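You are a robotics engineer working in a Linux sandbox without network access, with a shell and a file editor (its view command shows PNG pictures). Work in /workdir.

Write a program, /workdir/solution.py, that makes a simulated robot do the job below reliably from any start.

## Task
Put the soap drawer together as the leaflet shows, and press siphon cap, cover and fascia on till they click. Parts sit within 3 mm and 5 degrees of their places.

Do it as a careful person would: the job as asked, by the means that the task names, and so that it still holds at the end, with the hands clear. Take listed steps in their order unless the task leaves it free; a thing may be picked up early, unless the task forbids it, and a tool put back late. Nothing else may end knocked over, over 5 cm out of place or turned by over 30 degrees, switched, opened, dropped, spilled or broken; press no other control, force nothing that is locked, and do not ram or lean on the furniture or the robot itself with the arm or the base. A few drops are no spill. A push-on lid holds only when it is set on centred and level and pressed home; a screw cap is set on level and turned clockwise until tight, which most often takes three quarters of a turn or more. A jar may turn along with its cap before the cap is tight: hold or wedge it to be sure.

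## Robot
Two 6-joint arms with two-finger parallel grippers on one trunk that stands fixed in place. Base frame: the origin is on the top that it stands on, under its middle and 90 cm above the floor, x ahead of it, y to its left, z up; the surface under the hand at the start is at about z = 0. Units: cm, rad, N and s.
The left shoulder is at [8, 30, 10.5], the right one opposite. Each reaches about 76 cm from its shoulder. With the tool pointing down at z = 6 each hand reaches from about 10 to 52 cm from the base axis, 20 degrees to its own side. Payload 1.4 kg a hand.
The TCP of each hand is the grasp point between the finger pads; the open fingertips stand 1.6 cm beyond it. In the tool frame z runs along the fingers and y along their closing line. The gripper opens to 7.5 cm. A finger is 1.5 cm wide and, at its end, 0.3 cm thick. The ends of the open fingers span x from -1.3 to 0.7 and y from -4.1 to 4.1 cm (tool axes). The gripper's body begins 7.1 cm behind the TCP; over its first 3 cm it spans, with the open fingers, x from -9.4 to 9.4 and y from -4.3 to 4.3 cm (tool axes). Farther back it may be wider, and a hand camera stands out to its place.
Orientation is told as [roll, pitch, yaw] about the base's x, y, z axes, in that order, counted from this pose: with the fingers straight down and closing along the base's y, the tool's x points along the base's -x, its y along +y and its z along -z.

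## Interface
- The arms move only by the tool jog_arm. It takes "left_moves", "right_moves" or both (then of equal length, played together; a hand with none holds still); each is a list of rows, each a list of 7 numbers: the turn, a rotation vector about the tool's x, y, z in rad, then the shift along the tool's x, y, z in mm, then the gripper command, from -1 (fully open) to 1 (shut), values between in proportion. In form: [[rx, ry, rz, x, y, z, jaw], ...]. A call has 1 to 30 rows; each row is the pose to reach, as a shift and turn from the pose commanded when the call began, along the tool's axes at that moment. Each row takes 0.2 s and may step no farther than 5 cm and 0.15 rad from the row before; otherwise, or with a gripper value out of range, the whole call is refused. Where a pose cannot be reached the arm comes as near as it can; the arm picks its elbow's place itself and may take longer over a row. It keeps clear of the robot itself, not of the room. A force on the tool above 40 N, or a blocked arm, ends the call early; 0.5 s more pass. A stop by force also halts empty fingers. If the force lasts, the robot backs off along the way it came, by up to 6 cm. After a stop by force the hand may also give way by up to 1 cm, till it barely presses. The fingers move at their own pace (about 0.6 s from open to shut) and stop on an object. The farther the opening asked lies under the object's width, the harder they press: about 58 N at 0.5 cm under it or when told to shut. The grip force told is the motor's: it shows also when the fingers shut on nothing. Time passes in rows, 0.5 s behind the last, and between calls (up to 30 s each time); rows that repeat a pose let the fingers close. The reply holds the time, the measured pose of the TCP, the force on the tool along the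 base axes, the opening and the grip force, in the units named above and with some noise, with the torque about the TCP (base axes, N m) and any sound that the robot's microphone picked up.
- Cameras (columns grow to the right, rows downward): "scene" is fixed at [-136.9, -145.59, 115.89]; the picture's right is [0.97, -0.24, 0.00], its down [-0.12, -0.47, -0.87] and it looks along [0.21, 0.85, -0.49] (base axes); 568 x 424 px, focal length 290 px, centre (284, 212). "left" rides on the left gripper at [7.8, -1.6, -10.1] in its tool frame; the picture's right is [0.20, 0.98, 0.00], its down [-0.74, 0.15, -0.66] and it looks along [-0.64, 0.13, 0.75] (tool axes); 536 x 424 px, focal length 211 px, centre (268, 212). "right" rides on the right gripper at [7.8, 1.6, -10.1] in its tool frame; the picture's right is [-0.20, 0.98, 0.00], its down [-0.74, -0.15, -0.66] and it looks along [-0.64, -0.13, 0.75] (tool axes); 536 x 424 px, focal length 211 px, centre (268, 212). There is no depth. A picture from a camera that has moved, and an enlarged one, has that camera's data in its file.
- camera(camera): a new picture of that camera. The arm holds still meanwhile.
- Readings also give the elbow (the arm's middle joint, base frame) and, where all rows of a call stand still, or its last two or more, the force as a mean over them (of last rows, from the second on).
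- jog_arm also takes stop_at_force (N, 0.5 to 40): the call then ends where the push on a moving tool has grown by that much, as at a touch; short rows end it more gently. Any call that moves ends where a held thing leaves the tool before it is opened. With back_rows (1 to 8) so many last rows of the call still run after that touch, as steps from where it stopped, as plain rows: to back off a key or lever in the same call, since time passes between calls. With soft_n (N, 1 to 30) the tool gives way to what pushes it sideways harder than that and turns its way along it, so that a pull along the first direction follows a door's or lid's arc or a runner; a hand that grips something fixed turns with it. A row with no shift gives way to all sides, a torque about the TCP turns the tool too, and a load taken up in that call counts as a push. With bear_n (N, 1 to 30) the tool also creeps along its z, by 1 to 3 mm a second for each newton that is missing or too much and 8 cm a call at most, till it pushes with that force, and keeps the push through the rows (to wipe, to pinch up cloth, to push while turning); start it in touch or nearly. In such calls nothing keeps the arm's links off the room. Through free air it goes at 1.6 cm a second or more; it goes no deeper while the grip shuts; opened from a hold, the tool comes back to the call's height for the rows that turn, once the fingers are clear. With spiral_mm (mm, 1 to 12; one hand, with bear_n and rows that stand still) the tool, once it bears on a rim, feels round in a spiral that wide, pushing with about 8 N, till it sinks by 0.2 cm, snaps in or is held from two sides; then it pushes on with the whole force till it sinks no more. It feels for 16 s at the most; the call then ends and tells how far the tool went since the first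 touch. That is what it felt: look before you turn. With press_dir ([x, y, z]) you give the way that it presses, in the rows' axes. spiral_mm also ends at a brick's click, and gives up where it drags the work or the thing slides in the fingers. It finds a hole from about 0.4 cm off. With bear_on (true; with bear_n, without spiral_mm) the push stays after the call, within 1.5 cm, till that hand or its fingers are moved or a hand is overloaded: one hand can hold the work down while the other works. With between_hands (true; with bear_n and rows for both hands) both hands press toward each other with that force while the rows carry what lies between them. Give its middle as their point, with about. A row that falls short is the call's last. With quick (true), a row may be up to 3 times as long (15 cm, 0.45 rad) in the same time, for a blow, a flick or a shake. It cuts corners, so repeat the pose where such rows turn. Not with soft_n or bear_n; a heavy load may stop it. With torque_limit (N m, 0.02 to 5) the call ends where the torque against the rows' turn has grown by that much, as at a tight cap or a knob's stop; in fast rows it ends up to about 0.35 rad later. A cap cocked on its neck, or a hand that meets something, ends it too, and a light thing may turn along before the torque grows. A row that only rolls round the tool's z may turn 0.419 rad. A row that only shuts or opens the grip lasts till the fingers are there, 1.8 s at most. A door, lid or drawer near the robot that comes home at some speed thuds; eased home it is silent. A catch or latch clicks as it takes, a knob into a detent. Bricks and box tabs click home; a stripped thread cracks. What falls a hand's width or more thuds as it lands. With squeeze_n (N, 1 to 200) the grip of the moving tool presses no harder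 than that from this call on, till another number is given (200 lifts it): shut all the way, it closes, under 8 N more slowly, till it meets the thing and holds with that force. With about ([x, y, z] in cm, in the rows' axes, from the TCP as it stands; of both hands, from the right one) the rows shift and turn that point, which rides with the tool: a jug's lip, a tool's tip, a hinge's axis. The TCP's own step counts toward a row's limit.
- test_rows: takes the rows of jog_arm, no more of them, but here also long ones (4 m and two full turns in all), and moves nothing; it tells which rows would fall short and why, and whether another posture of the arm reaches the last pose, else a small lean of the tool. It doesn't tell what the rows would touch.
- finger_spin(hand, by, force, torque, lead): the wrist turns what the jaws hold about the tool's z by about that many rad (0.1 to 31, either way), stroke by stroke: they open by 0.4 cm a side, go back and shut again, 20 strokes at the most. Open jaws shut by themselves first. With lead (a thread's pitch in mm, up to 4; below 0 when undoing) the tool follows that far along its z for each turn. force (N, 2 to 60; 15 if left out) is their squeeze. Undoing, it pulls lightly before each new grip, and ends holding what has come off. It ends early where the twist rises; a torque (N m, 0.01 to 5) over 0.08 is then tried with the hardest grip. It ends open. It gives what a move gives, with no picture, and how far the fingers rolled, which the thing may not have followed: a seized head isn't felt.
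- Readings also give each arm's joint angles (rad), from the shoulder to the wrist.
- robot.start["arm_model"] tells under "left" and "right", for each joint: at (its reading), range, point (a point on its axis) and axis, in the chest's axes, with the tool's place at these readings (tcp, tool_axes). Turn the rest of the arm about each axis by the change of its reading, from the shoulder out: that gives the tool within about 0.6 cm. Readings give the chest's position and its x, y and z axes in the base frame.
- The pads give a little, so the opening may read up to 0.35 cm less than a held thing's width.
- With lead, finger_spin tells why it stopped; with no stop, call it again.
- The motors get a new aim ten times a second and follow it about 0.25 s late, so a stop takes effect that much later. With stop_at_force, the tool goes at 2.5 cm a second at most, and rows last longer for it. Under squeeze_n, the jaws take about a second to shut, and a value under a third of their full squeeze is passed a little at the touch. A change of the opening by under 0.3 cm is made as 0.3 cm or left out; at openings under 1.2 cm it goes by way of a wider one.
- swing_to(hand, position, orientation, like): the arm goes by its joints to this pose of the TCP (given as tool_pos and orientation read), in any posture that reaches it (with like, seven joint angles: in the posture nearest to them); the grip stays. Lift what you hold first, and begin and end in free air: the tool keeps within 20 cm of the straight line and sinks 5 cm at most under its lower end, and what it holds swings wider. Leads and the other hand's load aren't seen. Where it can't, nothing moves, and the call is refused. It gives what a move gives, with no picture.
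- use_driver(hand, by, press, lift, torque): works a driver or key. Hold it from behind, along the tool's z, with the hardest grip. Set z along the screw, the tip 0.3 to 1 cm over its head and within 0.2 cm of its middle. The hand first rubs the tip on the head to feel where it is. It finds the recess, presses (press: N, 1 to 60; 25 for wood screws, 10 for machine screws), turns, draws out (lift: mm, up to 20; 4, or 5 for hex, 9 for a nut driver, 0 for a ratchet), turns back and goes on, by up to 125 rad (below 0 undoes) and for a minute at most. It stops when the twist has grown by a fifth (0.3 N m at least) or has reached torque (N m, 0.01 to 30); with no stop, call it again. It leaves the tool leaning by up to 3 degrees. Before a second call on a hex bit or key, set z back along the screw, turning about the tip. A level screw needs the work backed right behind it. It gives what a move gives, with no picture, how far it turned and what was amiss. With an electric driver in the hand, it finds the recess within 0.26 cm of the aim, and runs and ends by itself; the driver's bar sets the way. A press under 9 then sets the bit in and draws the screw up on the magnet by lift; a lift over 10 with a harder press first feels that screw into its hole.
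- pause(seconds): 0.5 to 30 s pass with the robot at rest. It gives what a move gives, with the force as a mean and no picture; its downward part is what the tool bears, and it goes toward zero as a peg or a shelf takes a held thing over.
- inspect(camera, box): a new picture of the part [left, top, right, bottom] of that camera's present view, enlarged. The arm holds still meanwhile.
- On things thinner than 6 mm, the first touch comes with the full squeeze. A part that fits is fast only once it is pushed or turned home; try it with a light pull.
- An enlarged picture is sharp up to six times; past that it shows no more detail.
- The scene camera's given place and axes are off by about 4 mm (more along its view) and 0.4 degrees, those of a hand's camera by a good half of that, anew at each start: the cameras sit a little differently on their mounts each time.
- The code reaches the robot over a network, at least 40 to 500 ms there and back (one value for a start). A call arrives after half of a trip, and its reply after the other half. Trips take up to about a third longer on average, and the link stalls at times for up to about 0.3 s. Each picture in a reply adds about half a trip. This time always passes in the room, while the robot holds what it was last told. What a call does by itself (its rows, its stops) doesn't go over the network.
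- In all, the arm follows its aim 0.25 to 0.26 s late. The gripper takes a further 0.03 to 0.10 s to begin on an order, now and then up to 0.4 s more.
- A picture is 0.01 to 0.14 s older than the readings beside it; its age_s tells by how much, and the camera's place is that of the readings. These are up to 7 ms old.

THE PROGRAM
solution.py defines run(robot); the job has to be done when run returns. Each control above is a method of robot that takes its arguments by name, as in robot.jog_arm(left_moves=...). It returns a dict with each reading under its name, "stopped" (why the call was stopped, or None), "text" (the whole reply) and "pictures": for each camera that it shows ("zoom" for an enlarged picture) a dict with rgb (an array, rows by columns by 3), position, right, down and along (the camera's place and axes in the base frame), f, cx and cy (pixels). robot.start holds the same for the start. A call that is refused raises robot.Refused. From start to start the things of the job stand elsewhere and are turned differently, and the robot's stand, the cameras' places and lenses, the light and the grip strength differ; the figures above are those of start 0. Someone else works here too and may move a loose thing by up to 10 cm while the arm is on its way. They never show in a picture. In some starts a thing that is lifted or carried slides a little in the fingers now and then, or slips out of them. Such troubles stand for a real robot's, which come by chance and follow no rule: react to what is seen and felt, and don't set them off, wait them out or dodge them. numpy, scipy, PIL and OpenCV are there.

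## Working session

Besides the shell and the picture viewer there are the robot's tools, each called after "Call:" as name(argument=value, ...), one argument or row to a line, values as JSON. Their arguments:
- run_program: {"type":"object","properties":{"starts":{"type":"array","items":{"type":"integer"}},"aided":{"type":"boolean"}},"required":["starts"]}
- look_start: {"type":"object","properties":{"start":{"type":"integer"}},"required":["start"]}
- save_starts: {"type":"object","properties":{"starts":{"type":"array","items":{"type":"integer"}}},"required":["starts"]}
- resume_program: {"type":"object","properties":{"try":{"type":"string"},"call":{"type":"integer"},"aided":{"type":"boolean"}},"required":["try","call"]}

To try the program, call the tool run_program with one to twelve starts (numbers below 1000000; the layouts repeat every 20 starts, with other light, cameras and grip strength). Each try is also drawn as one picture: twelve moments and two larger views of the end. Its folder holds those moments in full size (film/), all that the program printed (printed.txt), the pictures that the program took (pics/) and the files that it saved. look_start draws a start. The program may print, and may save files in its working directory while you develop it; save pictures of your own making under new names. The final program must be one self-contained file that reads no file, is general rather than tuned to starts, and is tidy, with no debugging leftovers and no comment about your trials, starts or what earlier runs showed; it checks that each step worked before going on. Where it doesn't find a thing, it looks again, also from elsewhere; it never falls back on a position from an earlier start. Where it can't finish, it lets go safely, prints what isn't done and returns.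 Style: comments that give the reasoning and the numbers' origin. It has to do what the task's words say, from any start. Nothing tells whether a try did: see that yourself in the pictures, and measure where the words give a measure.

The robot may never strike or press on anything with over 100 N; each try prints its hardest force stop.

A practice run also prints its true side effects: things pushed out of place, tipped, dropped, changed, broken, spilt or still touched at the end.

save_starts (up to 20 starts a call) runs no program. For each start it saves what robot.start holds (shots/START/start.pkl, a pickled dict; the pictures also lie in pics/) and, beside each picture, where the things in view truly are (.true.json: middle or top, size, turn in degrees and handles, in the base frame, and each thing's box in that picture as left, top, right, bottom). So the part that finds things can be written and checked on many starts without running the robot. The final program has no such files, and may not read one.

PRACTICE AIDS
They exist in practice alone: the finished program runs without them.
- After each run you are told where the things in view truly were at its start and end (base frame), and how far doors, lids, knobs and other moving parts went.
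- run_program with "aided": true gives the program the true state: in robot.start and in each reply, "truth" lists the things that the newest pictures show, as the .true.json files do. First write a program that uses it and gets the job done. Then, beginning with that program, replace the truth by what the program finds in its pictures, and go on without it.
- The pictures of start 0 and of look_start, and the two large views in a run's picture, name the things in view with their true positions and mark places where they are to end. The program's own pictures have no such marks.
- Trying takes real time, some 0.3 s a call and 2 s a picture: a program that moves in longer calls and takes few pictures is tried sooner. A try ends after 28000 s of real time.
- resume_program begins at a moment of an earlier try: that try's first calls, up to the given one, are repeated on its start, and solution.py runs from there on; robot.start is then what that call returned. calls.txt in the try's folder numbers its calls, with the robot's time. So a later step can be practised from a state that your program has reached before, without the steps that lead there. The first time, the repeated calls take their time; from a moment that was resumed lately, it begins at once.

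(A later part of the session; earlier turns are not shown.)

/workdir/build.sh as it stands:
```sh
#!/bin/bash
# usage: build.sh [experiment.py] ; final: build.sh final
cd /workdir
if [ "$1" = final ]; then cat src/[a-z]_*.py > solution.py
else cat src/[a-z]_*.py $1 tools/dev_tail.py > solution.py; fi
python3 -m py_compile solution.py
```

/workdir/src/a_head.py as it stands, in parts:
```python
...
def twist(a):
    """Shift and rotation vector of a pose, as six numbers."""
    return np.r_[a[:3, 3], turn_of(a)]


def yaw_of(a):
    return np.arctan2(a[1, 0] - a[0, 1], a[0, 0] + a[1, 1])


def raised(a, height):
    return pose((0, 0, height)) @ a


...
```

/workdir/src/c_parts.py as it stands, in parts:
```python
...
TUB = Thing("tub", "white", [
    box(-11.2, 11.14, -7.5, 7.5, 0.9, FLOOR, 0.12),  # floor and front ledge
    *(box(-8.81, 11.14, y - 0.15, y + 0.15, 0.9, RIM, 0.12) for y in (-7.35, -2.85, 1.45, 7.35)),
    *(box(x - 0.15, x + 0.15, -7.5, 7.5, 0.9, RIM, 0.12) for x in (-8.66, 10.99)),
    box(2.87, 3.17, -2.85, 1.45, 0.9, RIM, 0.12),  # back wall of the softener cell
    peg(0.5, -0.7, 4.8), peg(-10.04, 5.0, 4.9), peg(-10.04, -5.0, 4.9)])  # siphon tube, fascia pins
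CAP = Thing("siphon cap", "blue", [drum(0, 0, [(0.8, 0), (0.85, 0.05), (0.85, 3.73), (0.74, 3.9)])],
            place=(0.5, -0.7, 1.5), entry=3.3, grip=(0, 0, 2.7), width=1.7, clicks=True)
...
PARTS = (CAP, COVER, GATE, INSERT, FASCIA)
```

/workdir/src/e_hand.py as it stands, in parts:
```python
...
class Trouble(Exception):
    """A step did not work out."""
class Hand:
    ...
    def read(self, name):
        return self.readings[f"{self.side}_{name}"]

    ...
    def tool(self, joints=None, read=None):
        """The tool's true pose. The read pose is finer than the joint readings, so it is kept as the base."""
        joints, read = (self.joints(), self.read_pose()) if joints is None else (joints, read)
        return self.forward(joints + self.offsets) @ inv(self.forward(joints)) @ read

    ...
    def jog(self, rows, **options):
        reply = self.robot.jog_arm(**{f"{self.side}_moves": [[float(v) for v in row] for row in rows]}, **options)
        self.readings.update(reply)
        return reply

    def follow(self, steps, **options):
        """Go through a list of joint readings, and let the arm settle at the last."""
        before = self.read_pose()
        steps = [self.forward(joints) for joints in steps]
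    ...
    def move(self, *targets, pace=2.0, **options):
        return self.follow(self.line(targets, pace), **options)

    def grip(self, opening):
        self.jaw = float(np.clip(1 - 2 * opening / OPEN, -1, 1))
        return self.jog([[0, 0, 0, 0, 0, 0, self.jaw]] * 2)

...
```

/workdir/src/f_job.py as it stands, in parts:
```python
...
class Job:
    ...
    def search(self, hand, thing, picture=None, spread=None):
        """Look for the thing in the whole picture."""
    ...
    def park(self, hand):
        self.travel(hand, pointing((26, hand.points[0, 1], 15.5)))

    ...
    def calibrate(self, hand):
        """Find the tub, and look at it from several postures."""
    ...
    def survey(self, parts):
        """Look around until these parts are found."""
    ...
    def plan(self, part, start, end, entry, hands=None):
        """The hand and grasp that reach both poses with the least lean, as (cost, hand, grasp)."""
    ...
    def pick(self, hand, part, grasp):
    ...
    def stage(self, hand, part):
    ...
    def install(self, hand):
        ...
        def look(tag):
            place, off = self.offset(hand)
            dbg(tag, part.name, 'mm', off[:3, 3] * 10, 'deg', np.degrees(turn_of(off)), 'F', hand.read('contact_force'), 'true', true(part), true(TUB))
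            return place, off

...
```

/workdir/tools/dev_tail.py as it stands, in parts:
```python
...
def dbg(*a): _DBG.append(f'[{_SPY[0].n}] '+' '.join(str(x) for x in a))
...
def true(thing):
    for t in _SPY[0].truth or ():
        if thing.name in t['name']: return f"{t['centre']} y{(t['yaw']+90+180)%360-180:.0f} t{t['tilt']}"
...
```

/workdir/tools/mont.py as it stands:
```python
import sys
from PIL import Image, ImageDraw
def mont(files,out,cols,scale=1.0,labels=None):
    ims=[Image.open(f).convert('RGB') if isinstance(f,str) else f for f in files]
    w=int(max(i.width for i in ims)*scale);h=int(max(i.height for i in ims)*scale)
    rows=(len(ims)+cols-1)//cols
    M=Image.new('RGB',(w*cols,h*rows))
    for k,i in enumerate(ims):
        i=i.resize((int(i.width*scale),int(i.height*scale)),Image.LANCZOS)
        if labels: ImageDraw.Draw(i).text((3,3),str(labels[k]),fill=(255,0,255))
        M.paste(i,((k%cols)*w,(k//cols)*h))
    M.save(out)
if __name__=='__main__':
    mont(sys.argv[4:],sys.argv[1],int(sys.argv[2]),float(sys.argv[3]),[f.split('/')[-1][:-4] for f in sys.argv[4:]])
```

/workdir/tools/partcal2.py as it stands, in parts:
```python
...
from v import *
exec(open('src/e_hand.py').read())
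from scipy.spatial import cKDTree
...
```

```bash
cd /workdir && cat src/f_job.py; cat tools/exp2.py tools/dev_tail.py tools/v.py
```

```text
# ---------------------------------------------------------------------------------- the job

RESTING = [2.0, 2.0, 0.04, 0.002, 0.002, 0.3]  # how well a calibrated hand knows a standing part's pose
LEVEL = [2.0, 2.0, 0.25, 0.012, 0.012, 0.3]  # the tub's outline tells more than that
UNSURE = [3.0, 3.0, 2.0, 0.08, 0.08, 0.3]  # the same before calibration
TRAVEL = 14.0  # at this height the fingertips pass 3 cm over the finished drawer


def pointing(point, yaw=0.0, pitch=0.0):
    """Tool pose: fingers down, turned by yaw; a pitch below 0 points them away from the camera."""
    return pose(point, Rotation.from_euler("yz", (pitch, yaw)).as_matrix() @ DOWN)


def grasp_of(part, yaw, pitch):
    """The tool's pose in the part's frame, with the lowest corner of the fingertips at the grip's height."""
    tool = pointing((0, 0, 0), yaw, pitch)
    pad = apply(tool, (-0.05, 0, 1.1))
    lowest = apply(tool, [(-0.42, 0, 1.6), (0.7, 0, 1.6)])[:, 2].min()
    tool[:3, 3] = part.grip - (pad[0], pad[1], lowest)
    return tool


class Job:
    def __init__(self, robot):
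        self.readings = dict(robot.start)
        self.hands = [Hand(robot, side, self.readings) for side in ("left", "right")]
        self.where = {}  # last seen poses of the tub and the loose parts
        self.home = []  # parts that are in the tub

    # -- knowing where things are

    def things(self, skip=None):
        found = {thing: at for thing, at in self.where.items()}
        found.update({part: self.where[TUB] @ part.place for part in self.home})
        return {thing: at for thing, at in found.items() if thing is not skip}

    def hiding(self, hand, thing):
        """All that may stand between a hand's camera and the thing."""
        to_eye = inv(hand.eye())
        others = [hand.gripper()] + [(other.shape, to_eye @ at) for other, at in self.things(thing).items()]
        if hand.part not in (None, thing):
            others.append((hand.part.shape, inv(hand.mount) @ hand.held))
        return others

    def track(self, hand, thing, slack=0.8, spread=None):
        """The thing's pose as this hand sees it now, if it is about where it was; else None."""
        eye, spread = hand.eye(), spread or (LEVEL if thing is TUB else RESTING)
        seen = inv(eye) @ self.where[thing]
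        picture = hand.look(apply(seen, thing.shape.corners), slack)
        seen, share, count = fit([picture], thing.shape, thing.colour, seen, spread, slack, self.hiding(hand, thing))
        if share < 0.25 or count < 40:
            return None
        self.where[thing] = upright(eye @ seen)
        return eye @ seen

    def search(self, hand, thing, picture=None, spread=None):
        """Look for the thing in the whole picture."""
        picture, eye, others = picture or hand.look(), hand.eye(), self.hiding(hand, thing)
        spread = spread or (LEVEL if thing is TUB else RESTING)
        if thing is TUB:
            guesses = tub_guesses(picture, eye, np.radians([-6, -3, 0, 3, 6]) if spread is UNSURE else [0])
        else:
            guesses = part_guesses(picture, eye, thing, others)
        fits = [fit([picture], thing.shape, thing.colour, seen, spread, 1.0, others) for seen in guesses]
        for seen, share, count in sorted(fits, key=lambda f: -f[1] * f[2])[:2]:
            if share > 0.4:
                eye = hand.eye()
                picture = hand.look(apply(seen, thing.shape.corners), 0.8)
                seen, share, count = fit([picture], thing.shape, thing.colour, seen, spread, 0.5, others)
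                whole = len(thing.shape.outline(seen, picture, inner=thing is TUB)[0])
                if share > 0.5 and count > max(60, 0.3 * whole):
                    self.where[thing] = upright(eye @ seen)
                    return eye @ seen
        return None

    def lookouts(self, hand):
        """Poses from which a hand overlooks its side of the board."""
        inward = -np.sign(hand.points[0, 1])
        for azimuth, yaw in ((0.7, 0.2), (0.0, 0.0), (0.7, 0.9), (-0.6, -0.3), (1.0, 0.5), (0.2, 1.2), (0.2, -1.0)):
            point = hand.points[0, :2] + 21 * np.array([np.cos(azimuth), inward * np.sin(azimuth)])
            yield pointing((*point, 16.5), inward * yaw)

    def travel(self, hand, target, **options):
        """Up, across and down, with an empty hand."""
        here = hand.tool()
        top = max(TRAVEL, min(here[2, 3], target[2, 3]))
        way = [raised(at, top - at[2, 3]) for at in (here, target) if at[2, 3] < top - 0.5]
        if hand.move(*way, target, pace=3.0, **options)["stopped"]:
            raise Trouble(f"the {hand.side} hand met something on its way")

    def park(self, hand):
        self.travel(hand, pointing((26, hand.points[0, 1], 15.5)))

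    def tub_views(self, hand):
        """Poses from which a hand sees the tub, in postures that differ as much as the arm allows."""
        inward = -np.sign(hand.points[0, 1])
        for near, far in (((33, 0.0, 14), (42, 1.0, 16)), ((30, 1.5, 15), (44, 0.5, 14)),
                          ((24, 1.2, 14), (39, 1.5, 14)), ((36, 0.8, 13), (31, 1.05, 16))):
            towards = self.where[TUB][:2, 3] - hand.points[0, :2]
            reach, yaw, height = far if np.linalg.norm(towards) > 40 else near
            towards = towards - 5 * np.array([np.cos(yaw), inward * np.sin(yaw)])
            yield pointing((*(hand.points[0, :2] + reach * unit(towards)), height), inward * yaw)

    def calibrate(self, hand):
        """Find the tub, and look at it from several postures."""
        tips = hand.find_fingertips()
        for lookout in itertools.chain(self.tub_views(hand) if TUB in self.where else (), self.lookouts(hand)):
            self.travel(hand, lookout)
            tips = tips or hand.find_fingertips()
            tub = self.search(hand, TUB, spread=UNSURE)
            if tub is not None:
                break
        else:
            raise Trouble("the tub is nowhere to be seen")
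        groups = [[]]
        for turn in range(10):
            if tub is not None:
                view = (hand.joints(), hand.read_pose(), inv(hand.eye()) @ tub)
                groups[-1].append(view)
                if hand.calibrate(groups) > 8 and len(groups[-1]) > 1:  # the tub has been moved meanwhile
                    groups.append([groups[-1].pop()])
                    hand.calibrate(groups)
                self.where[TUB] = upright(hand.eye() @ view[2])
            if sum(len(views) - 1 for views in groups) >= 4:
                break
            self.travel(hand, list(self.tub_views(hand))[turn % 4])
            tub = self.track(hand, TUB, 1.2, UNSURE)
            if tub is None:
                tub = self.search(hand, TUB, spread=UNSURE)

    def survey(self, parts):
        """Look around until these parts are found."""
        for part in parts:
            self.where.pop(part, None)
        for lookouts in zip(*map(self.lookouts, self.hands)):
            for hand, lookout in zip(self.hands, lookouts):
                missing = [part for part in parts if part not in self.where]
                if not missing:
                    return
                self.travel(hand, lookout)
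                picture = hand.look()
                for part in missing:
                    self.search(hand, part, picture)

    # -- picking up

    def room(self, hand, tool, opening, skip=None):
        """The least gap between the known things and the gripper, with what it holds, at that pose."""
        points = fingers(round(opening, 1)).skin
        if hand.part:
            points = np.r_[points, apply(hand.held, hand.part.shape.skin)]
        return min(thing.shape.gap(apply(inv(at) @ tool, points)) for thing, at in self.things(skip).items())

    def plan(self, part, start, end, entry, hands=None):
        """The hand and grasp that reach both poses with the least lean, as (cost, hand, grasp)."""
        options = []
        yaws = [0.0] if part is CAP else [-np.pi / 2, np.pi / 2]
        pitches = [-0.2, -0.35, -0.5] if part is CAP else [0.0, -0.15, 0.15, -0.3, 0.3]
        for hand, yaw in itertools.product(hands or self.hands, yaws):
            for cost, pitch in enumerate(pitches):
                grasp = grasp_of(part, yaw, pitch)
                if all(hand.solve(raised(at, up) @ grasp)[1] > 0.07
                       for at, up in ((end, entry + 0.6), (end, 0), (start, 2.0), (start, 0))):
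                    options.append((cost, hand, grasp))
                    break
        return min(options, key=lambda option: option[0], default=None)

    def pick(self, hand, part, grasp):
        hand.grip(part.width + 3.0)
        self.travel(hand, raised(self.where[part], 4.0) @ grasp)
        for height in (4.0, 2.6, 0.6, 0.0):
            at = self.track(hand, part)
            if at is None:
                at = self.search(hand, part)
            if at is None:
                raise Trouble(f"the {part.name} is not where it was")
            hand.move(raised(at, height) @ grasp, pace=1.0)
        at = self.track(hand, part)
        hand.grip(0)
        hand.part, hand.held = part, inv(hand.tool()) @ at
        del self.where[part]
        self.feel(hand)
        hand.move(raised(hand.tool(), 2.0), pace=0.7)
        self.feel(hand)

    def feel(self, hand, pictures=None):
        """Where the part is in the hand. The pads keep it centred and square; it can only slide and pivot."""
        part, held = hand.part, hand.held
        across = held[:3, :3] @ ((0, 1, 0) if part is CAP else (1, 0, 0))
        pinch = apply(held, part.grip) * (1, 0, 1)
        square = pose(turn=np.cross(across, (0, np.sign(across[1]), 0)))[:3, :3] @ held[:3, :3]
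        seen = inv(hand.mount) @ pose(pinch - square @ part.grip, square)
        spread = [0.05, 0.03, 0.05, 0.005, 0.01, 0.001] if part is CAP else [0.03, 0.05, 0.05, 0.01, 0.005, 0.005]
        pictures = pictures or [hand.look(apply(seen, part.shape.corners), 0.5)]
        seen, share, count = fit(pictures, part.shape, part.colour, seen, spread, 0.3, self.hiding(hand, part), about=part.grip)
        hand.held = hand.mount @ seen

    def carry(self, hand, goal):
        """Take the held part to goal (its own pose), over everything on the way but no higher."""
        here = hand.tool() @ hand.held
        for height in np.arange(max(here[2, 3], goal[2, 3]), 16, 0.7):
            steps = hand.line([at @ inv(hand.held) for at in (raised(here, height - here[2, 3]), raised(goal, height - goal[2, 3]))], 1.5)
            tools = [hand.forward(joints + hand.offsets) for joints in steps]
            if all(self.room(hand, tool, hand.part.width) > 1.0 for tool in tools
                   if np.linalg.norm((tool @ hand.held - here)[:2, 3]) > 1):
                break
        hand.follow(steps)
        hand.move(goal @ inv(hand.held), pace=1.0)

    def stage(self, hand, part):
        tub = self.where[TUB]
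        spot = pose((tub[0, 3] - 7, tub[1, 3] - 15, BOARD), (0, 0, yaw_of(tub)))
        self.carry(hand, raised(spot, 2.0))
        self.feel(hand)
        hand.move(raised(spot, 0.8) @ inv(hand.held), pace=0.5)
        hand.move(raised(spot, -0.3) @ inv(hand.held), pace=0.3, stop_at_force=6)
        self.where[part] = upright(hand.tool() @ hand.held)
        hand.grip(part.width + 2)
        hand.part = None
        self.park(hand)

    # -- putting in

    def offset(self, hand):
        """The pose of the held part's place, and the part's pose in it, as seen in the same pictures."""
        part, eye = hand.part, hand.eye()
        seen = inv(eye) @ self.where[TUB]
        pictures = [hand.look(), hand.look(apply(inv(hand.mount) @ hand.held, part.shape.corners), 1.0)]
        self.feel(hand, pictures[1:])
        seen, share, count = fit(pictures, TUB.shape, TUB.colour, seen, LEVEL, 0.6, self.hiding(hand, TUB))
        if share < 0.4:
            raise Trouble("the tub is not where it was")
        self.where[TUB] = upright(eye @ seen)
        place = eye @ seen @ part.place
        return place, inv(place) @ hand.tool() @ hand.held

    def install(self, hand):
        part = hand.part
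        self.carry(hand, self.where[TUB] @ raised(part.place, RIM + 1.6 - part.place[2, 3]))

        def look(tag):
            place, off = self.offset(hand)
            dbg(tag, part.name, 'mm', off[:3, 3] * 10, 'deg', np.degrees(turn_of(off)), 'F', hand.read('contact_force'), 'true', true(part), true(TUB))
            return place, off

        def shift(place, off, height, **options):
            return hand.move(pose(place[:3, :3] @ ((0, 0, height) - off[:3, 3])) @ hand.tool(), **options)

        for height in (1.4, 0.9):
            place, off = look('ALIGN')
            hand.move(place @ pose((0, 0, part.entry + height)) @ inv(hand.held), pace=0.5)
        for k in range(8):
            place, off = look('FINE')
            if k and np.linalg.norm(off[:2, 3]) < 0.05:
                break
            shift(place, off, part.entry + 0.3, pace=0.3)
        for height in [part.entry - 0.4, *np.arange(part.entry - 1.4, 0.5, -1.2)]:
            r = shift(place, off, max(height, 0.3), pace=0.3, stop_at_force=8)
            place, off = look('DOWN')
            if r["stopped"] or off[2, 3] > height + 0.5:
                break
        for force in (10, 20, 30):
            before = hand.tool()
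            r = shift(place, off, -2.0, pace=0.25, stop_at_force=force)
            dbg(r["text"])
            place, off = look('PRESS')
            if "click" in r["text"] or not part.clicks:
                break
        hand.grip(part.width + (0.6 if part is CAP else 1.5))
        hand.part = None
        self.home.append(part)
        hand.move(raised(hand.tool(), 4.0), pace=1.0)
        hand.look()
def run(robot):
    job=Job(robot); L,R=job.hands
    for h in job.hands:
        m0=h.mount.copy(); job.calibrate(h); job.park(h)
        dbg(h.side,'offsets',np.degrees(h.offsets),'mount',h.mount[:3,3]-m0[:3,3],'tub',twist(job.where[TUB]))
    job.survey(PARTS)
    for p,a in job.where.items(): dbg(p.name,a[:3,3],np.degrees(yaw_of(a)))
    for part in PARTS:
        for h in job.hands: job.park(h)
        pl=job.plan(part,job.where[part],job.where[TUB]@part.place,part.entry)
        if pl is None:
            c,h,g=job.plan(part,job.where[part],job.where[part],1); job.pick(h,part,g); job.stage(h,part)
            pl=job.plan(part,job.where[part],job.where[TUB]@part.place,part.entry)
        c,h,g=pl; dbg('PLAN',part.name,c,h.side,twist(g))
        job.pick(h,part,g); dbg('opening',h.read('opening'),h.read('finger_force'),'held vs plan',twist(g@h.held))
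        job.install(h); dbg('END',true(part),true(TUB))
    job.park(h); h.look()

# ======== development only ========
import pickle as _pk, traceback as _tb
_LOG=[]
np.set_printoptions(precision=2,suppress=True,linewidth=170)
class _Spy:
    def __init__(s,r): s._r=r; s.start=r.start; s.Refused=r.Refused; s.n=0; s.truth=r.start.get('truth'); s.last=r.start
    def __getattr__(s,name):
        f=getattr(s._r,name)
        def g(**k):
            r=f(**k); s.n+=1
            if 'truth' in r and r['truth']: s.truth=r['truth']
            if 'left_tool_pos' in r: s.last=r
            for c,p in r.get('pictures',{}).items():
                p['id']=s.n
                _LOG.append(('pic',s.n,k.get('camera'),{a:(b if a!='rgb' else cv2.imencode('.jpg',b,[1,97,cv2.IMWRITE_JPEG_SAMPLING_FACTOR,cv2.IMWRITE_JPEG_SAMPLING_FACTOR_444])[1]) for a,b in p.items()},{a:b for a,b in s.last.items() if a.startswith(('left_','right_'))},r.get('truth')))
            if name not in ('camera','inspect'):
                extra=[l for l in r['text'].split('\n') if not l.startswith(('left_','right_','time_s','chest','left joints','right joints','truth'))]
                _LOG.append(('call',s.n,name,k,{a:b for a,b in r.items() if a not in('pictures','truth')}))
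                if extra: dbg('  !',name,{a:b for a,b in k.items() if 'moves' not in a},' | '.join(extra)[:400])
            return r
        return g
_SPY=[None]
_DBG=[]
def dbg(*a): _DBG.append(f'[{_SPY[0].n}] '+' '.join(str(x) for x in a))
_P0=Picture.__init__
def _pinit(s,d,g=None):
    _P0(s,d,g); s.id=d.get('id'); _LOG.append(('gain',s.id,g))
Picture.__init__=_pinit
_fit=fit
def fit(pictures,shape,colour,seen,spread,slack,others=(),prior=None,about=None):
    out=_fit(pictures,shape,colour,seen,spread,slack,others,prior,about)
    name=next((t.name for t in (TUB,*PARTS) if t.shape is shape),'other')
    _LOG.append(('fit',[p.id for p in pictures],name,colour,seen,spread,slack,[(o.pieces,a) for o,a in others],prior,out,shape.pieces,about))
    d=twist(inv(seen@pose(shape.middle))@out[0]@pose(shape.middle))
    dbg('    fit',name,[p.id for p in pictures],f'f={pictures[-1].f:.0f} share {out[1]:.2f} n {out[2]} moved mm',10*d[:3],'deg',np.degrees(d[3:]))
    return out
_look=Hand.look
def _lk(s,*a,**k):
    p=_look(s,*a,**k); _LOG.append(('eye',p.id,s.eye(),s.mount.copy(),s.offsets.copy())); return p
Hand.look=_lk
def true(thing):
    for t in _SPY[0].truth or ():
        if thing.name in t['name']: return f"{t['centre']} y{(t['yaw']+90+180)%360-180:.0f} t{t['tilt']}"
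_run=run
def run(robot):
    _SPY[0]=_Spy(robot)
    try: _run(_SPY[0])
    except Exception: print(_tb.format_exc()[-900:]); dbg(_tb.format_exc())
    finally:
        _pk.dump((robot.start,_LOG),open('log.pkl','wb')); open('dbg.txt','w').write('\n'.join(_DBG)+'\n')
"""viewer: v.py RUN cols scale ids...   (draws the last fits of each picture)"""
import sys,glob; sys.path.insert(0,'/workdir/tools')
exec(''.join(open(f'/workdir/src/{n}.py').read() for n in ('a_head','b_shape','c_parts','d_vision')))
import pickle
from mont import mont
from PIL import Image
np.set_printoptions(linewidth=200,suppress=True,precision=3)
def load(run):
    p=sorted(glob.glob(f'/workdir/runs/{run}*/log.pkl'))[0]
    start,L=pickle.load(open(p,'rb'))
    pics={}
    for e in L:
        if e[0]=='pic' and (e[1] not in pics):
            d=dict(e[3]); d['jpg']=d.pop('rgb'); d['cam']=e[2]; d['read']=e[4]; d['truth']=e[5]; pics[e[1]]=d
    return start,L,pics
def rgb(d):
    if 'rgb' not in d: d['rgb']=cv2.imdecode(d['jpg'],1)
    return d
def draw(d,items,sc=1.0,guess=()):
    rgb(d); pic=Picture(d); im=cv2.resize(d['rgb'],None,fx=sc,fy=sc,interpolation=cv2.INTER_CUBIC)
    for its,col in ((guess,(0,255,255)),(items,(255,0,0))):
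        for sh,T,others in its:
            pts,n,_=sh.outline(T,pic,others,True,len(sh.pieces)<=2 and len(sh.pieces[0][0])<20)
            for u in (pic.project(pts)+.5)*sc-.5:
                x,y=int(round(u[0])),int(round(u[1])); im[y:y+1+(sc>1.2),x:x+1+(sc>1.2)]=col
    return Image.fromarray(im[::-1,::-1].copy())
if __name__=='__main__':
    start,L,pics=load(sys.argv[1]); cols=int(sys.argv[2]); sc=float(sys.argv[3]); ids=[]; raw='raw' in sys.argv; g='guess' in sys.argv
    for a in sys.argv[4:]:
        if a in('raw','guess'): continue
        if '-' in a: lo,hi=map(int,a.split('-')); ids+=[i for i in pics if lo<=i<=hi]
        else: ids.append(int(a))
    ims=[]
    for i in ids:
        last={}
        for e in L:
            if e[0]=='fit' and i in e[1] and not raw: last[e[2]]=e
        its=[(Shape(e[10]),e[9][0],[(Shape(p),a) for p,a in e[7]]) for e in last.values()]
        gs=[(Shape(e[10]),e[4],[(Shape(p),a) for p,a in e[7]]) for e in last.values()] if g else ()
        ims.append(draw(pics[i],its,sc,gs))
    mont(ims,'/workdir/view/a.png',cols,1.0,ids); print(ids)
def fits(L,name=None,ids=None): return [e for e in L if e[0]=='fit' and (name is None or name in e[2]) and (ids is None or e[1][-1] in ids)]
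def pic(L,pics,i):
    g=[e[2] for e in L if e[0]=='gain' and e[1]==i]; return Picture(rgb(pics[i]),g[0] if g else None)
def eyeof(L,i): return [e for e in L if e[0]=='eye' and e[1]==i][0][2]
def oth(e): return [(Shape(p),a) for p,a in e[7]]
THINGS={t.name:t for t in (TUB,*PARTS)}
def truth(pics,i,name):
    for t in pics[i]['truth'] or ():
        if name in t['name']: return t['centre'],(t['yaw']+270)%360-180,t['tilt']
```

```bash
cd /workdir && python3 - <<'E'
import re
s=open('src/f_job.py').read()
s=s.replace("RESTING = [2.0, 2.0, 0.04, 0.002, 0.002, 0.3]","RESTING = [2.0, 2.0, 0.12, 0.008, 0.008, 0.3]")
s=s.replace("if share < 0.25 or count < 40","if share < 0.35 or count < 40")
s=s.replace("spread = [0.05, 0.03, 0.05, 0.005, 0.01, 0.001] if part is CAP","spread = [0.05, 0.03, 0.05, 0.03, 0.03, 0.001] if part is CAP")
s=s.replace('''if "click" in r["text"] or not part.clicks:''','''if "snap" in r["text"] or not part.clicks:''')
s=s.replace('''        hand.grip(part.width + (0.6 if part is CAP else 1.5))
        hand.part = None
''','''        hand.move(raised(hand.tool(), 0.5), pace=0.3)
        dbg('relaxed',hand.read('contact_force'))
        hand.part = None
        hand.grip(part.width + (0.6 if part is CAP else 1.5))
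''')
s=s.replace('''        hand.grip(part.width + 2)
        hand.part = None
''','''        hand.part = None
        hand.grip(part.width + 2)
''')
open('src/f_job.py','w').write(s)
s=open('src/e_hand.py').read()
s=s.replace('''        self.readings.update(reply)
        return reply
''','''        self.readings.update(reply)
        if self.part and ("left the tool" in (reply["stopped"] or "") or self.read("opening") < self.part.width - 0.7):
            part, self.part = self.part, None
            raise Trouble(f"the {part.name} slipped out of the {self.side} hand")
        return reply
''')
open('src/e_hand.py','w').write(s)
E
cat > tools/exp2.py <<'E'
def run(robot):
    job=Job(robot); L,R=job.hands
    for h in job.hands:
        m0=h.mount.copy(); job.calibrate(h); job.park(h)
        dbg(h.side,'offsets',np.degrees(h.offsets),'mount',h.mount[:3,3]-m0[:3,3],'tub',twist(job.where[TUB]))
    job.survey(PARTS)
    for p,a in job.where.items(): dbg(p.name,a[:3,3],np.degrees(yaw_of(a)))
    for part in PARTS:
      try:
        for h in job.hands: job.park(h)
        pl=job.plan(part,job.where[part],job.where[TUB]@part.place,part.entry)
        if pl is None:
            c,h,g=job.plan(part,job.where[part],job.where[part],1); job.pick(h,part,g); job.stage(h,part)
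            pl=job.plan(part,job.where[part],job.where[TUB]@part.place,part.entry)
        c,h,g=pl; dbg('PLAN',part.name,c,h.side,twist(g))
        job.pick(h,part,g); dbg('opening',h.read('opening'),h.read('finger_force'),'held vs plan',twist(g@h.held))
        job.install(h); dbg('END',true(part),true(TUB)); print('END',part.name,true(part),true(TUB))
      except Exception as e:
        dbg('FAIL',part.name,_tb.format_exc()[-600:]); print('FAIL',part.name,repr(e))
        for h in job.hands:
            if h.part:
                h.part=None; h.grip(4)
            h.move(raised(h.tool(),4)); h.look()
        job.park(L); job.search(L,TUB); print('  now',true(part))
    job.park(h); h.look()
E
./build.sh tools/exp2.py
```

```text
(no output)
```

Call:
run_program(
  starts=[1,2,3],
  aided=true,
)

```text
start 1: the program ran to its end; ended at 418 s after 373 calls; force stops 0; side effects: none; picture: runs/012_start1/film.png
truly, at the start (base frame, cm): soap drawer tub middle [31.4, 16.7, 4.1], turned -92.0 degrees; liquid gate middle [28.5, 36.9, 4.3], turned -92.0 degrees; bleach insert middle [32.3, -14.4, 4.2], turned -92.0 degrees; siphon cap middle [38.4, 33.4, 2.9], turned -92.0 degrees; softener cover middle [30.0, -21.8, 2.2], turned -92.0 degrees; drawer fascia middle [35.0, 48.1, 4.6], turned -92.0 degrees; green project board middle [31.6, 16.7, 1.1], turned -92.0 degrees; steamer switch middle [55.0, -30.7, 5.6], turned to -0.0 degrees (shut 0.0, open 50.0); garment steamer middle [52.2, -40.4, 11.8], turned -90.0 degrees; steamer lid middle [55.0, -36.7, 15.5], turned to -0.0 degrees (shut 0.0, open 95.0); iron heat dial middle [62.5, 33.5, 7.9], turned to 0.0 degrees (shut 0.0, open 270.0); leaflet middle [59.0, -7.8, 13.7],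 turned -90.0 degrees; iron middle [62.5, 35.0, 7.6], turned -90.0 degrees; lint roller middle [27.0, -40.0, 2.6], turned -85.0 degrees; steam button middle [55.0, -45.2, 15.2], slid to -0.0 (shut 0.0, open 0.3); garment steamer cord middle [68.1, -43.5, 3.8]
truly, at the end (base frame, cm): soap drawer tub middle [31.4, 16.8, 4.1], turned -93.0 degrees; liquid gate middle [36.9, 21.0, 5.6], turned -93.0 degrees; bleach insert middle [26.2, 11.9, 5.5], turned -93.0 degrees; softener cover middle [28.6, 16.2, 8.0], turned -93.0 degrees; drawer fascia middle [21.4, 17.3, 6.0], turned -93.0 degrees; lint roller middle [27.0, -40.0, 2.6], turned -85.0 degrees; green project board middle [31.6, 16.7, 1.1], turned -92.0 degrees; garment steamer middle [52.2, -40.4, 11.8], turned -90.0 degrees; steamer lid middle [55.0, -36.7, 15.5], turned to -0.0 degrees (shut 0.0, open 95.0); steamer switch middle [55.0, -30.7, 5.6], turned to -0.0 degrees (shut 0.0, open 50.0); iron middle [62.5, 35.0, 7.6], turned -90.0 degrees; clothes brush middle [31.0, 66.0, 1.8], turned -176.0 degrees; kitchen scale middle [33.0, -66.0, 0.9], turned -90.0 degrees; leaflet middle [59.0, -7.8, 13.7], turned -90.0 degrees; starch trigger middle [45.4, 65.4, 18.1], turned to -0.0 degrees (shut 0.0, open 20.0); starch spray bottle middle [48.9, 66.0, 11.6], turned -170.0 degrees
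truly, parts that move: steamer switch turns from 0 (shut) to 50 (open) degrees: -0 at the start, -0 to -0 on the way, -0 at the end; steamer lid turns from 0 (shut) to 95 (open) degrees: -0 at the start, -0 to -0 on the way, -0 at the end; iron heat dial turns from 0 (shut) to 270 (open) degrees: 0 at the start, 0 to 0 on the way, 0 at the end; steam button slides from 0 (shut) to 3 (open) mm: -0 at the start, -0 to -0 on the way, -0 at the end; starch trigger turns from 0 (shut) to 20 (open) degrees: -0 at the start, -0 to -0 on the way, -0 at the end
END siphon cap [31.9, 16.0, 4.6] y-20 t0 [31.4, 16.7, 4.1] y-3 t0
END softener cover [28.6, 16.2, 8.0] y-3 t0 [31.4, 16.7, 4.1] y-3 t0
END liquid gate [36.9, 21.0, 5.6] y-3 t0 [31.4, 16.7, 4.1] y-3 t0
END bleach insert [26.2, 11.9, 5.5] y-3 t0 [31.4, 16.7, 4.1] y-3 t0
FAIL drawer fascia Trouble('the tub is not where it was')
  now [21.4, 17.3, 6.0] y-3 t0

start 2: the program ran to its end; ended at 358 s after 379 calls; force stops 0; side effects: none; picture: runs/012_start2/film.png
truly, at the start (base frame, cm): soap drawer tub middle [34.3, 16.0, 4.1], turned -90.0 degrees; liquid gate middle [30.5, 36.0, 4.3], turned -90.0 degrees; bleach insert middle [36.5, -15.0, 4.2], turned -90.0 degrees; siphon cap middle [40.5, 33.0, 2.9], turned -90.0 degrees; softener cover middle [34.5, -22.5, 2.2], turned -90.0 degrees; drawer fascia middle [36.5, 47.5, 4.6], turned -90.0 degrees; green project board middle [34.5, 16.0, 1.1], turned -90.0 degrees; steamer switch middle [55.0, -30.7, 5.6], turned to -0.0 degrees (shut 0.0, open 50.0); garment steamer middle [52.2, -40.4, 11.8], turned -90.0 degrees; steamer lid middle [55.0, -36.7, 15.5], turned to -0.0 degrees (shut 0.0, open 95.0); iron heat dial middle [62.5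, 33.5, 7.9], turned to 0.0 degrees (shut 0.0, open 270.0); leaflet middle [59.0, -7.8, 13.7], turned -90.0 degrees; iron middle [62.5, 35.0, 7.6], turned -90.0 degrees; lint roller middle [27.0, -40.0, 2.6], turned -85.0 degrees; steam button middle [55.0, -45.2, 15.2], slid to -0.0 (shut 0.0, open 0.3); garment steamer cord middle [68.1, -43.5, 3.8]
truly, at the end (base frame, cm): soap drawer tub middle [34.4, 16.1, 4.1], turned -90.0 degrees; liquid gate middle [39.6, 20.5, 5.6], turned -90.0 degrees; bleach insert middle [29.5, 11.0, 5.5], turned -91.0 degrees; softener cover middle [32.2, 15.5, 8.3], turned -90.0 degrees; drawer fascia middle [24.3, 16.1, 6.0], turned -90.0 degrees; lint roller middle [27.0, -40.0, 2.6], turned -85.0 degrees; green project board middle [34.5, 16.0, 1.1], turned -90.0 degrees; garment steamer middle [52.2, -40.4, 11.8], turned -90.0 degrees; steamer lid middle [55.0, -36.7, 15.5], turned to -0.0 degrees (shut 0.0, open 95.0); steamer switch middle [55.0, -30.7, 5.6], turned to -0.0 degrees (shut 0.0, open 50.0); clothes brush middle [31.0, 66.0, 1.8], turned -176.0 degrees; iron middle [62.5, 35.0, 7.6], turned -90.0 degrees; leaflet middle [59.0, -7.8, 13.7], turned -90.0 degrees; kitchen scale middle [33.0, -66.0, 0.9], turned -90.0 degrees; starch trigger middle [45.4, 65.4, 18.1], turned to -0.0 degrees (shut 0.0, open 20.0); starch spray bottle middle [48.9, 66.0, 11.6], turned -170.0 degrees
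truly, parts that move: steamer switch turns from 0 (shut) to 50 (open) degrees: -0 at the start, -0 to -0 on the way, -0 at the end; steamer lid turns from 0 (shut) to 95 (open) degrees: -0 at the start, -0 to -0 on the way, -0 at the end; iron heat dial turns from 0 (shut) to 270 (open) degrees: 0 at the start, 0 to 0 on the way, 0 at the end; steam button slides from 0 (shut) to 3 (open) mm: -0 at the start, -0 to -0 on the way, -0 at the end; starch trigger turns from 0 (shut) to 20 (open) degrees: -0 at the start, -0 to -0 on the way, -0 at the end
END siphon cap [34.8, 15.3, 4.6] y-7 t0 [34.3, 16.0, 4.1] y0 t0
END softener cover [32.2, 15.4, 8.3] y0 t3 [34.3, 16.1, 4.1] y0 t0
END liquid gate [39.5, 20.5, 5.6] y0 t0 [34.3, 16.1, 4.1] y0 t0
END bleach insert [29.5, 11.0, 5.5] y0 t0 [34.3, 16.1, 4.1] y0 t0
END drawer fascia [24.3, 16.1, 6.0] y0 t0 [34.4, 16.1, 4.1] y0 t0

start 3: the program ran to its end; ended at 373 s after 294 calls; force stops 0; side effects: none; picture: runs/012_start3/film.png
truly, at the start (base frame, cm): soap drawer tub middle [28.5, 16.9, 4.1], turned -90.0 degrees; liquid gate middle [24.6, 36.9, 4.3], turned -90.0 degrees; bleach insert middle [30.8, -14.1, 4.2], turned -90.0 degrees; siphon cap middle [34.7, 34.0, 2.9], turned -90.0 degrees; softener cover middle [28.8, -21.6, 2.2], turned -90.0 degrees; drawer fascia middle [30.6, 48.4, 4.6], turned -90.0 degrees; steamer switch middle [50.0, -30.7, 5.6], turned to -0.0 degrees (shut 0.0, open 50.0); steamer lid middle [50.0, -36.7, 15.5], turned to -0.0 degrees (shut 0.0, open 95.0); garment steamer middle [47.2, -40.4, 11.8], turned -90.0 degrees; leaflet middle [54.0, -7.8, 13.7], turned -90.0 degrees; clothes brush middle [26.0, 66.0, 1.8], turned -176.0 degrees; starch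 trigger middle [40.4, 65.4, 18.1], turned to -0.0 degrees (shut 0.0, open 20.0); starch spray bottle middle [43.9, 66.0, 11.6], turned -170.0 degrees; lint roller middle [22.0, -40.0, 2.6], turned -85.0 degrees; green project board middle [28.7, 16.9, 1.1], turned -90.0 degrees; garment steamer cord middle [63.1, -43.5, 3.8]
truly, at the end (base frame, cm): soap drawer tub middle [28.6, 8.9, 4.1], turned -89.0 degrees; liquid gate middle [33.7, 13.3, 5.6], turned -89.0 degrees; bleach insert middle [24.4, -5.3, 2.9], turned -93.0 degrees; softener cover middle [25.8, 8.2, 8.0], turned -89.0 degrees; drawer fascia middle [14.0, -4.3, 4.8], turned -162.0 degrees; lint roller middle [22.0, -40.0, 2.6], turned -85.0 degrees; green project board middle [28.7, 16.9, 1.1], turned -90.0 degrees; garment steamer middle [47.2, -40.4, 11.8], turned -90.0 degrees; steamer lid middle [50.0, -36.7, 15.5], turned to -0.0 degrees (shut 0.0, open 95.0); steamer switch middle [50.0, -30.7, 5.6], turned to -0.0 degrees (shut 0.0, open 50.0); iron heat dial middle [57.5, 33.5, 7.9], turned to 0.0 degrees (shut 0.0, open 270.0); iron middle [57.5, 35.0, 7.6], turned -90.0 degrees; leaflet middle [54.0, -7.8, 13.7], turned -90.0 degrees; clothes brush middle [26.0, 66.0, 1.8], turned -176.0 degrees; kitchen scale middle [28.0, -66.0, 0.9], turned -90.0 degrees; starch spray bottle middle [43.9, 66.0, 11.6], turned -170.0 degrees
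truly, parts that move: steamer switch turns from 0 (shut) to 50 (open) degrees: -0 at the start, -0 to -0 on the way, -0 at the end; steamer lid turns from 0 (shut) to 95 (open) degrees: -0 at the start, -0 to -0 on the way, -0 at the end; starch trigger turns from 0 (shut) to 20 (open) degrees: -0 at the start, -0 to -0 on the way, -0 at the end; iron heat dial turns from 0 (shut) to 270 (open) degrees: 0 at the start, 0 to 0 on the way, 0 at the end; steam button slides from 0 (shut) to 3 (open) mm: -0 at the start, -0 to -0 on the way, -0 at the end; stain remover trigger turns from 0 (shut) to 20 (open) degrees: -0 at the start, -0 to -0 on the way, -0 at the end
END siphon cap [29.0, 8.2, 4.6] y-34 t0 [28.5, 8.9, 4.1] y1 t0
END softener cover [25.8, 8.2, 8.0] y1 t0 [28.5, 8.9, 4.1] y1 t0
END liquid gate [33.7, 13.3, 5.6] y1 t0 [28.6, 8.9, 4.1] y1 t0
FAIL bleach insert Trouble('the tub is not where it was')
  now [23.5, 2.5, 10.6] y2 t0
FAIL drawer fascia Trouble('the drawer fascia is not where it was')
  now [14.0, -4.3, 4.8] y-72 t90
```

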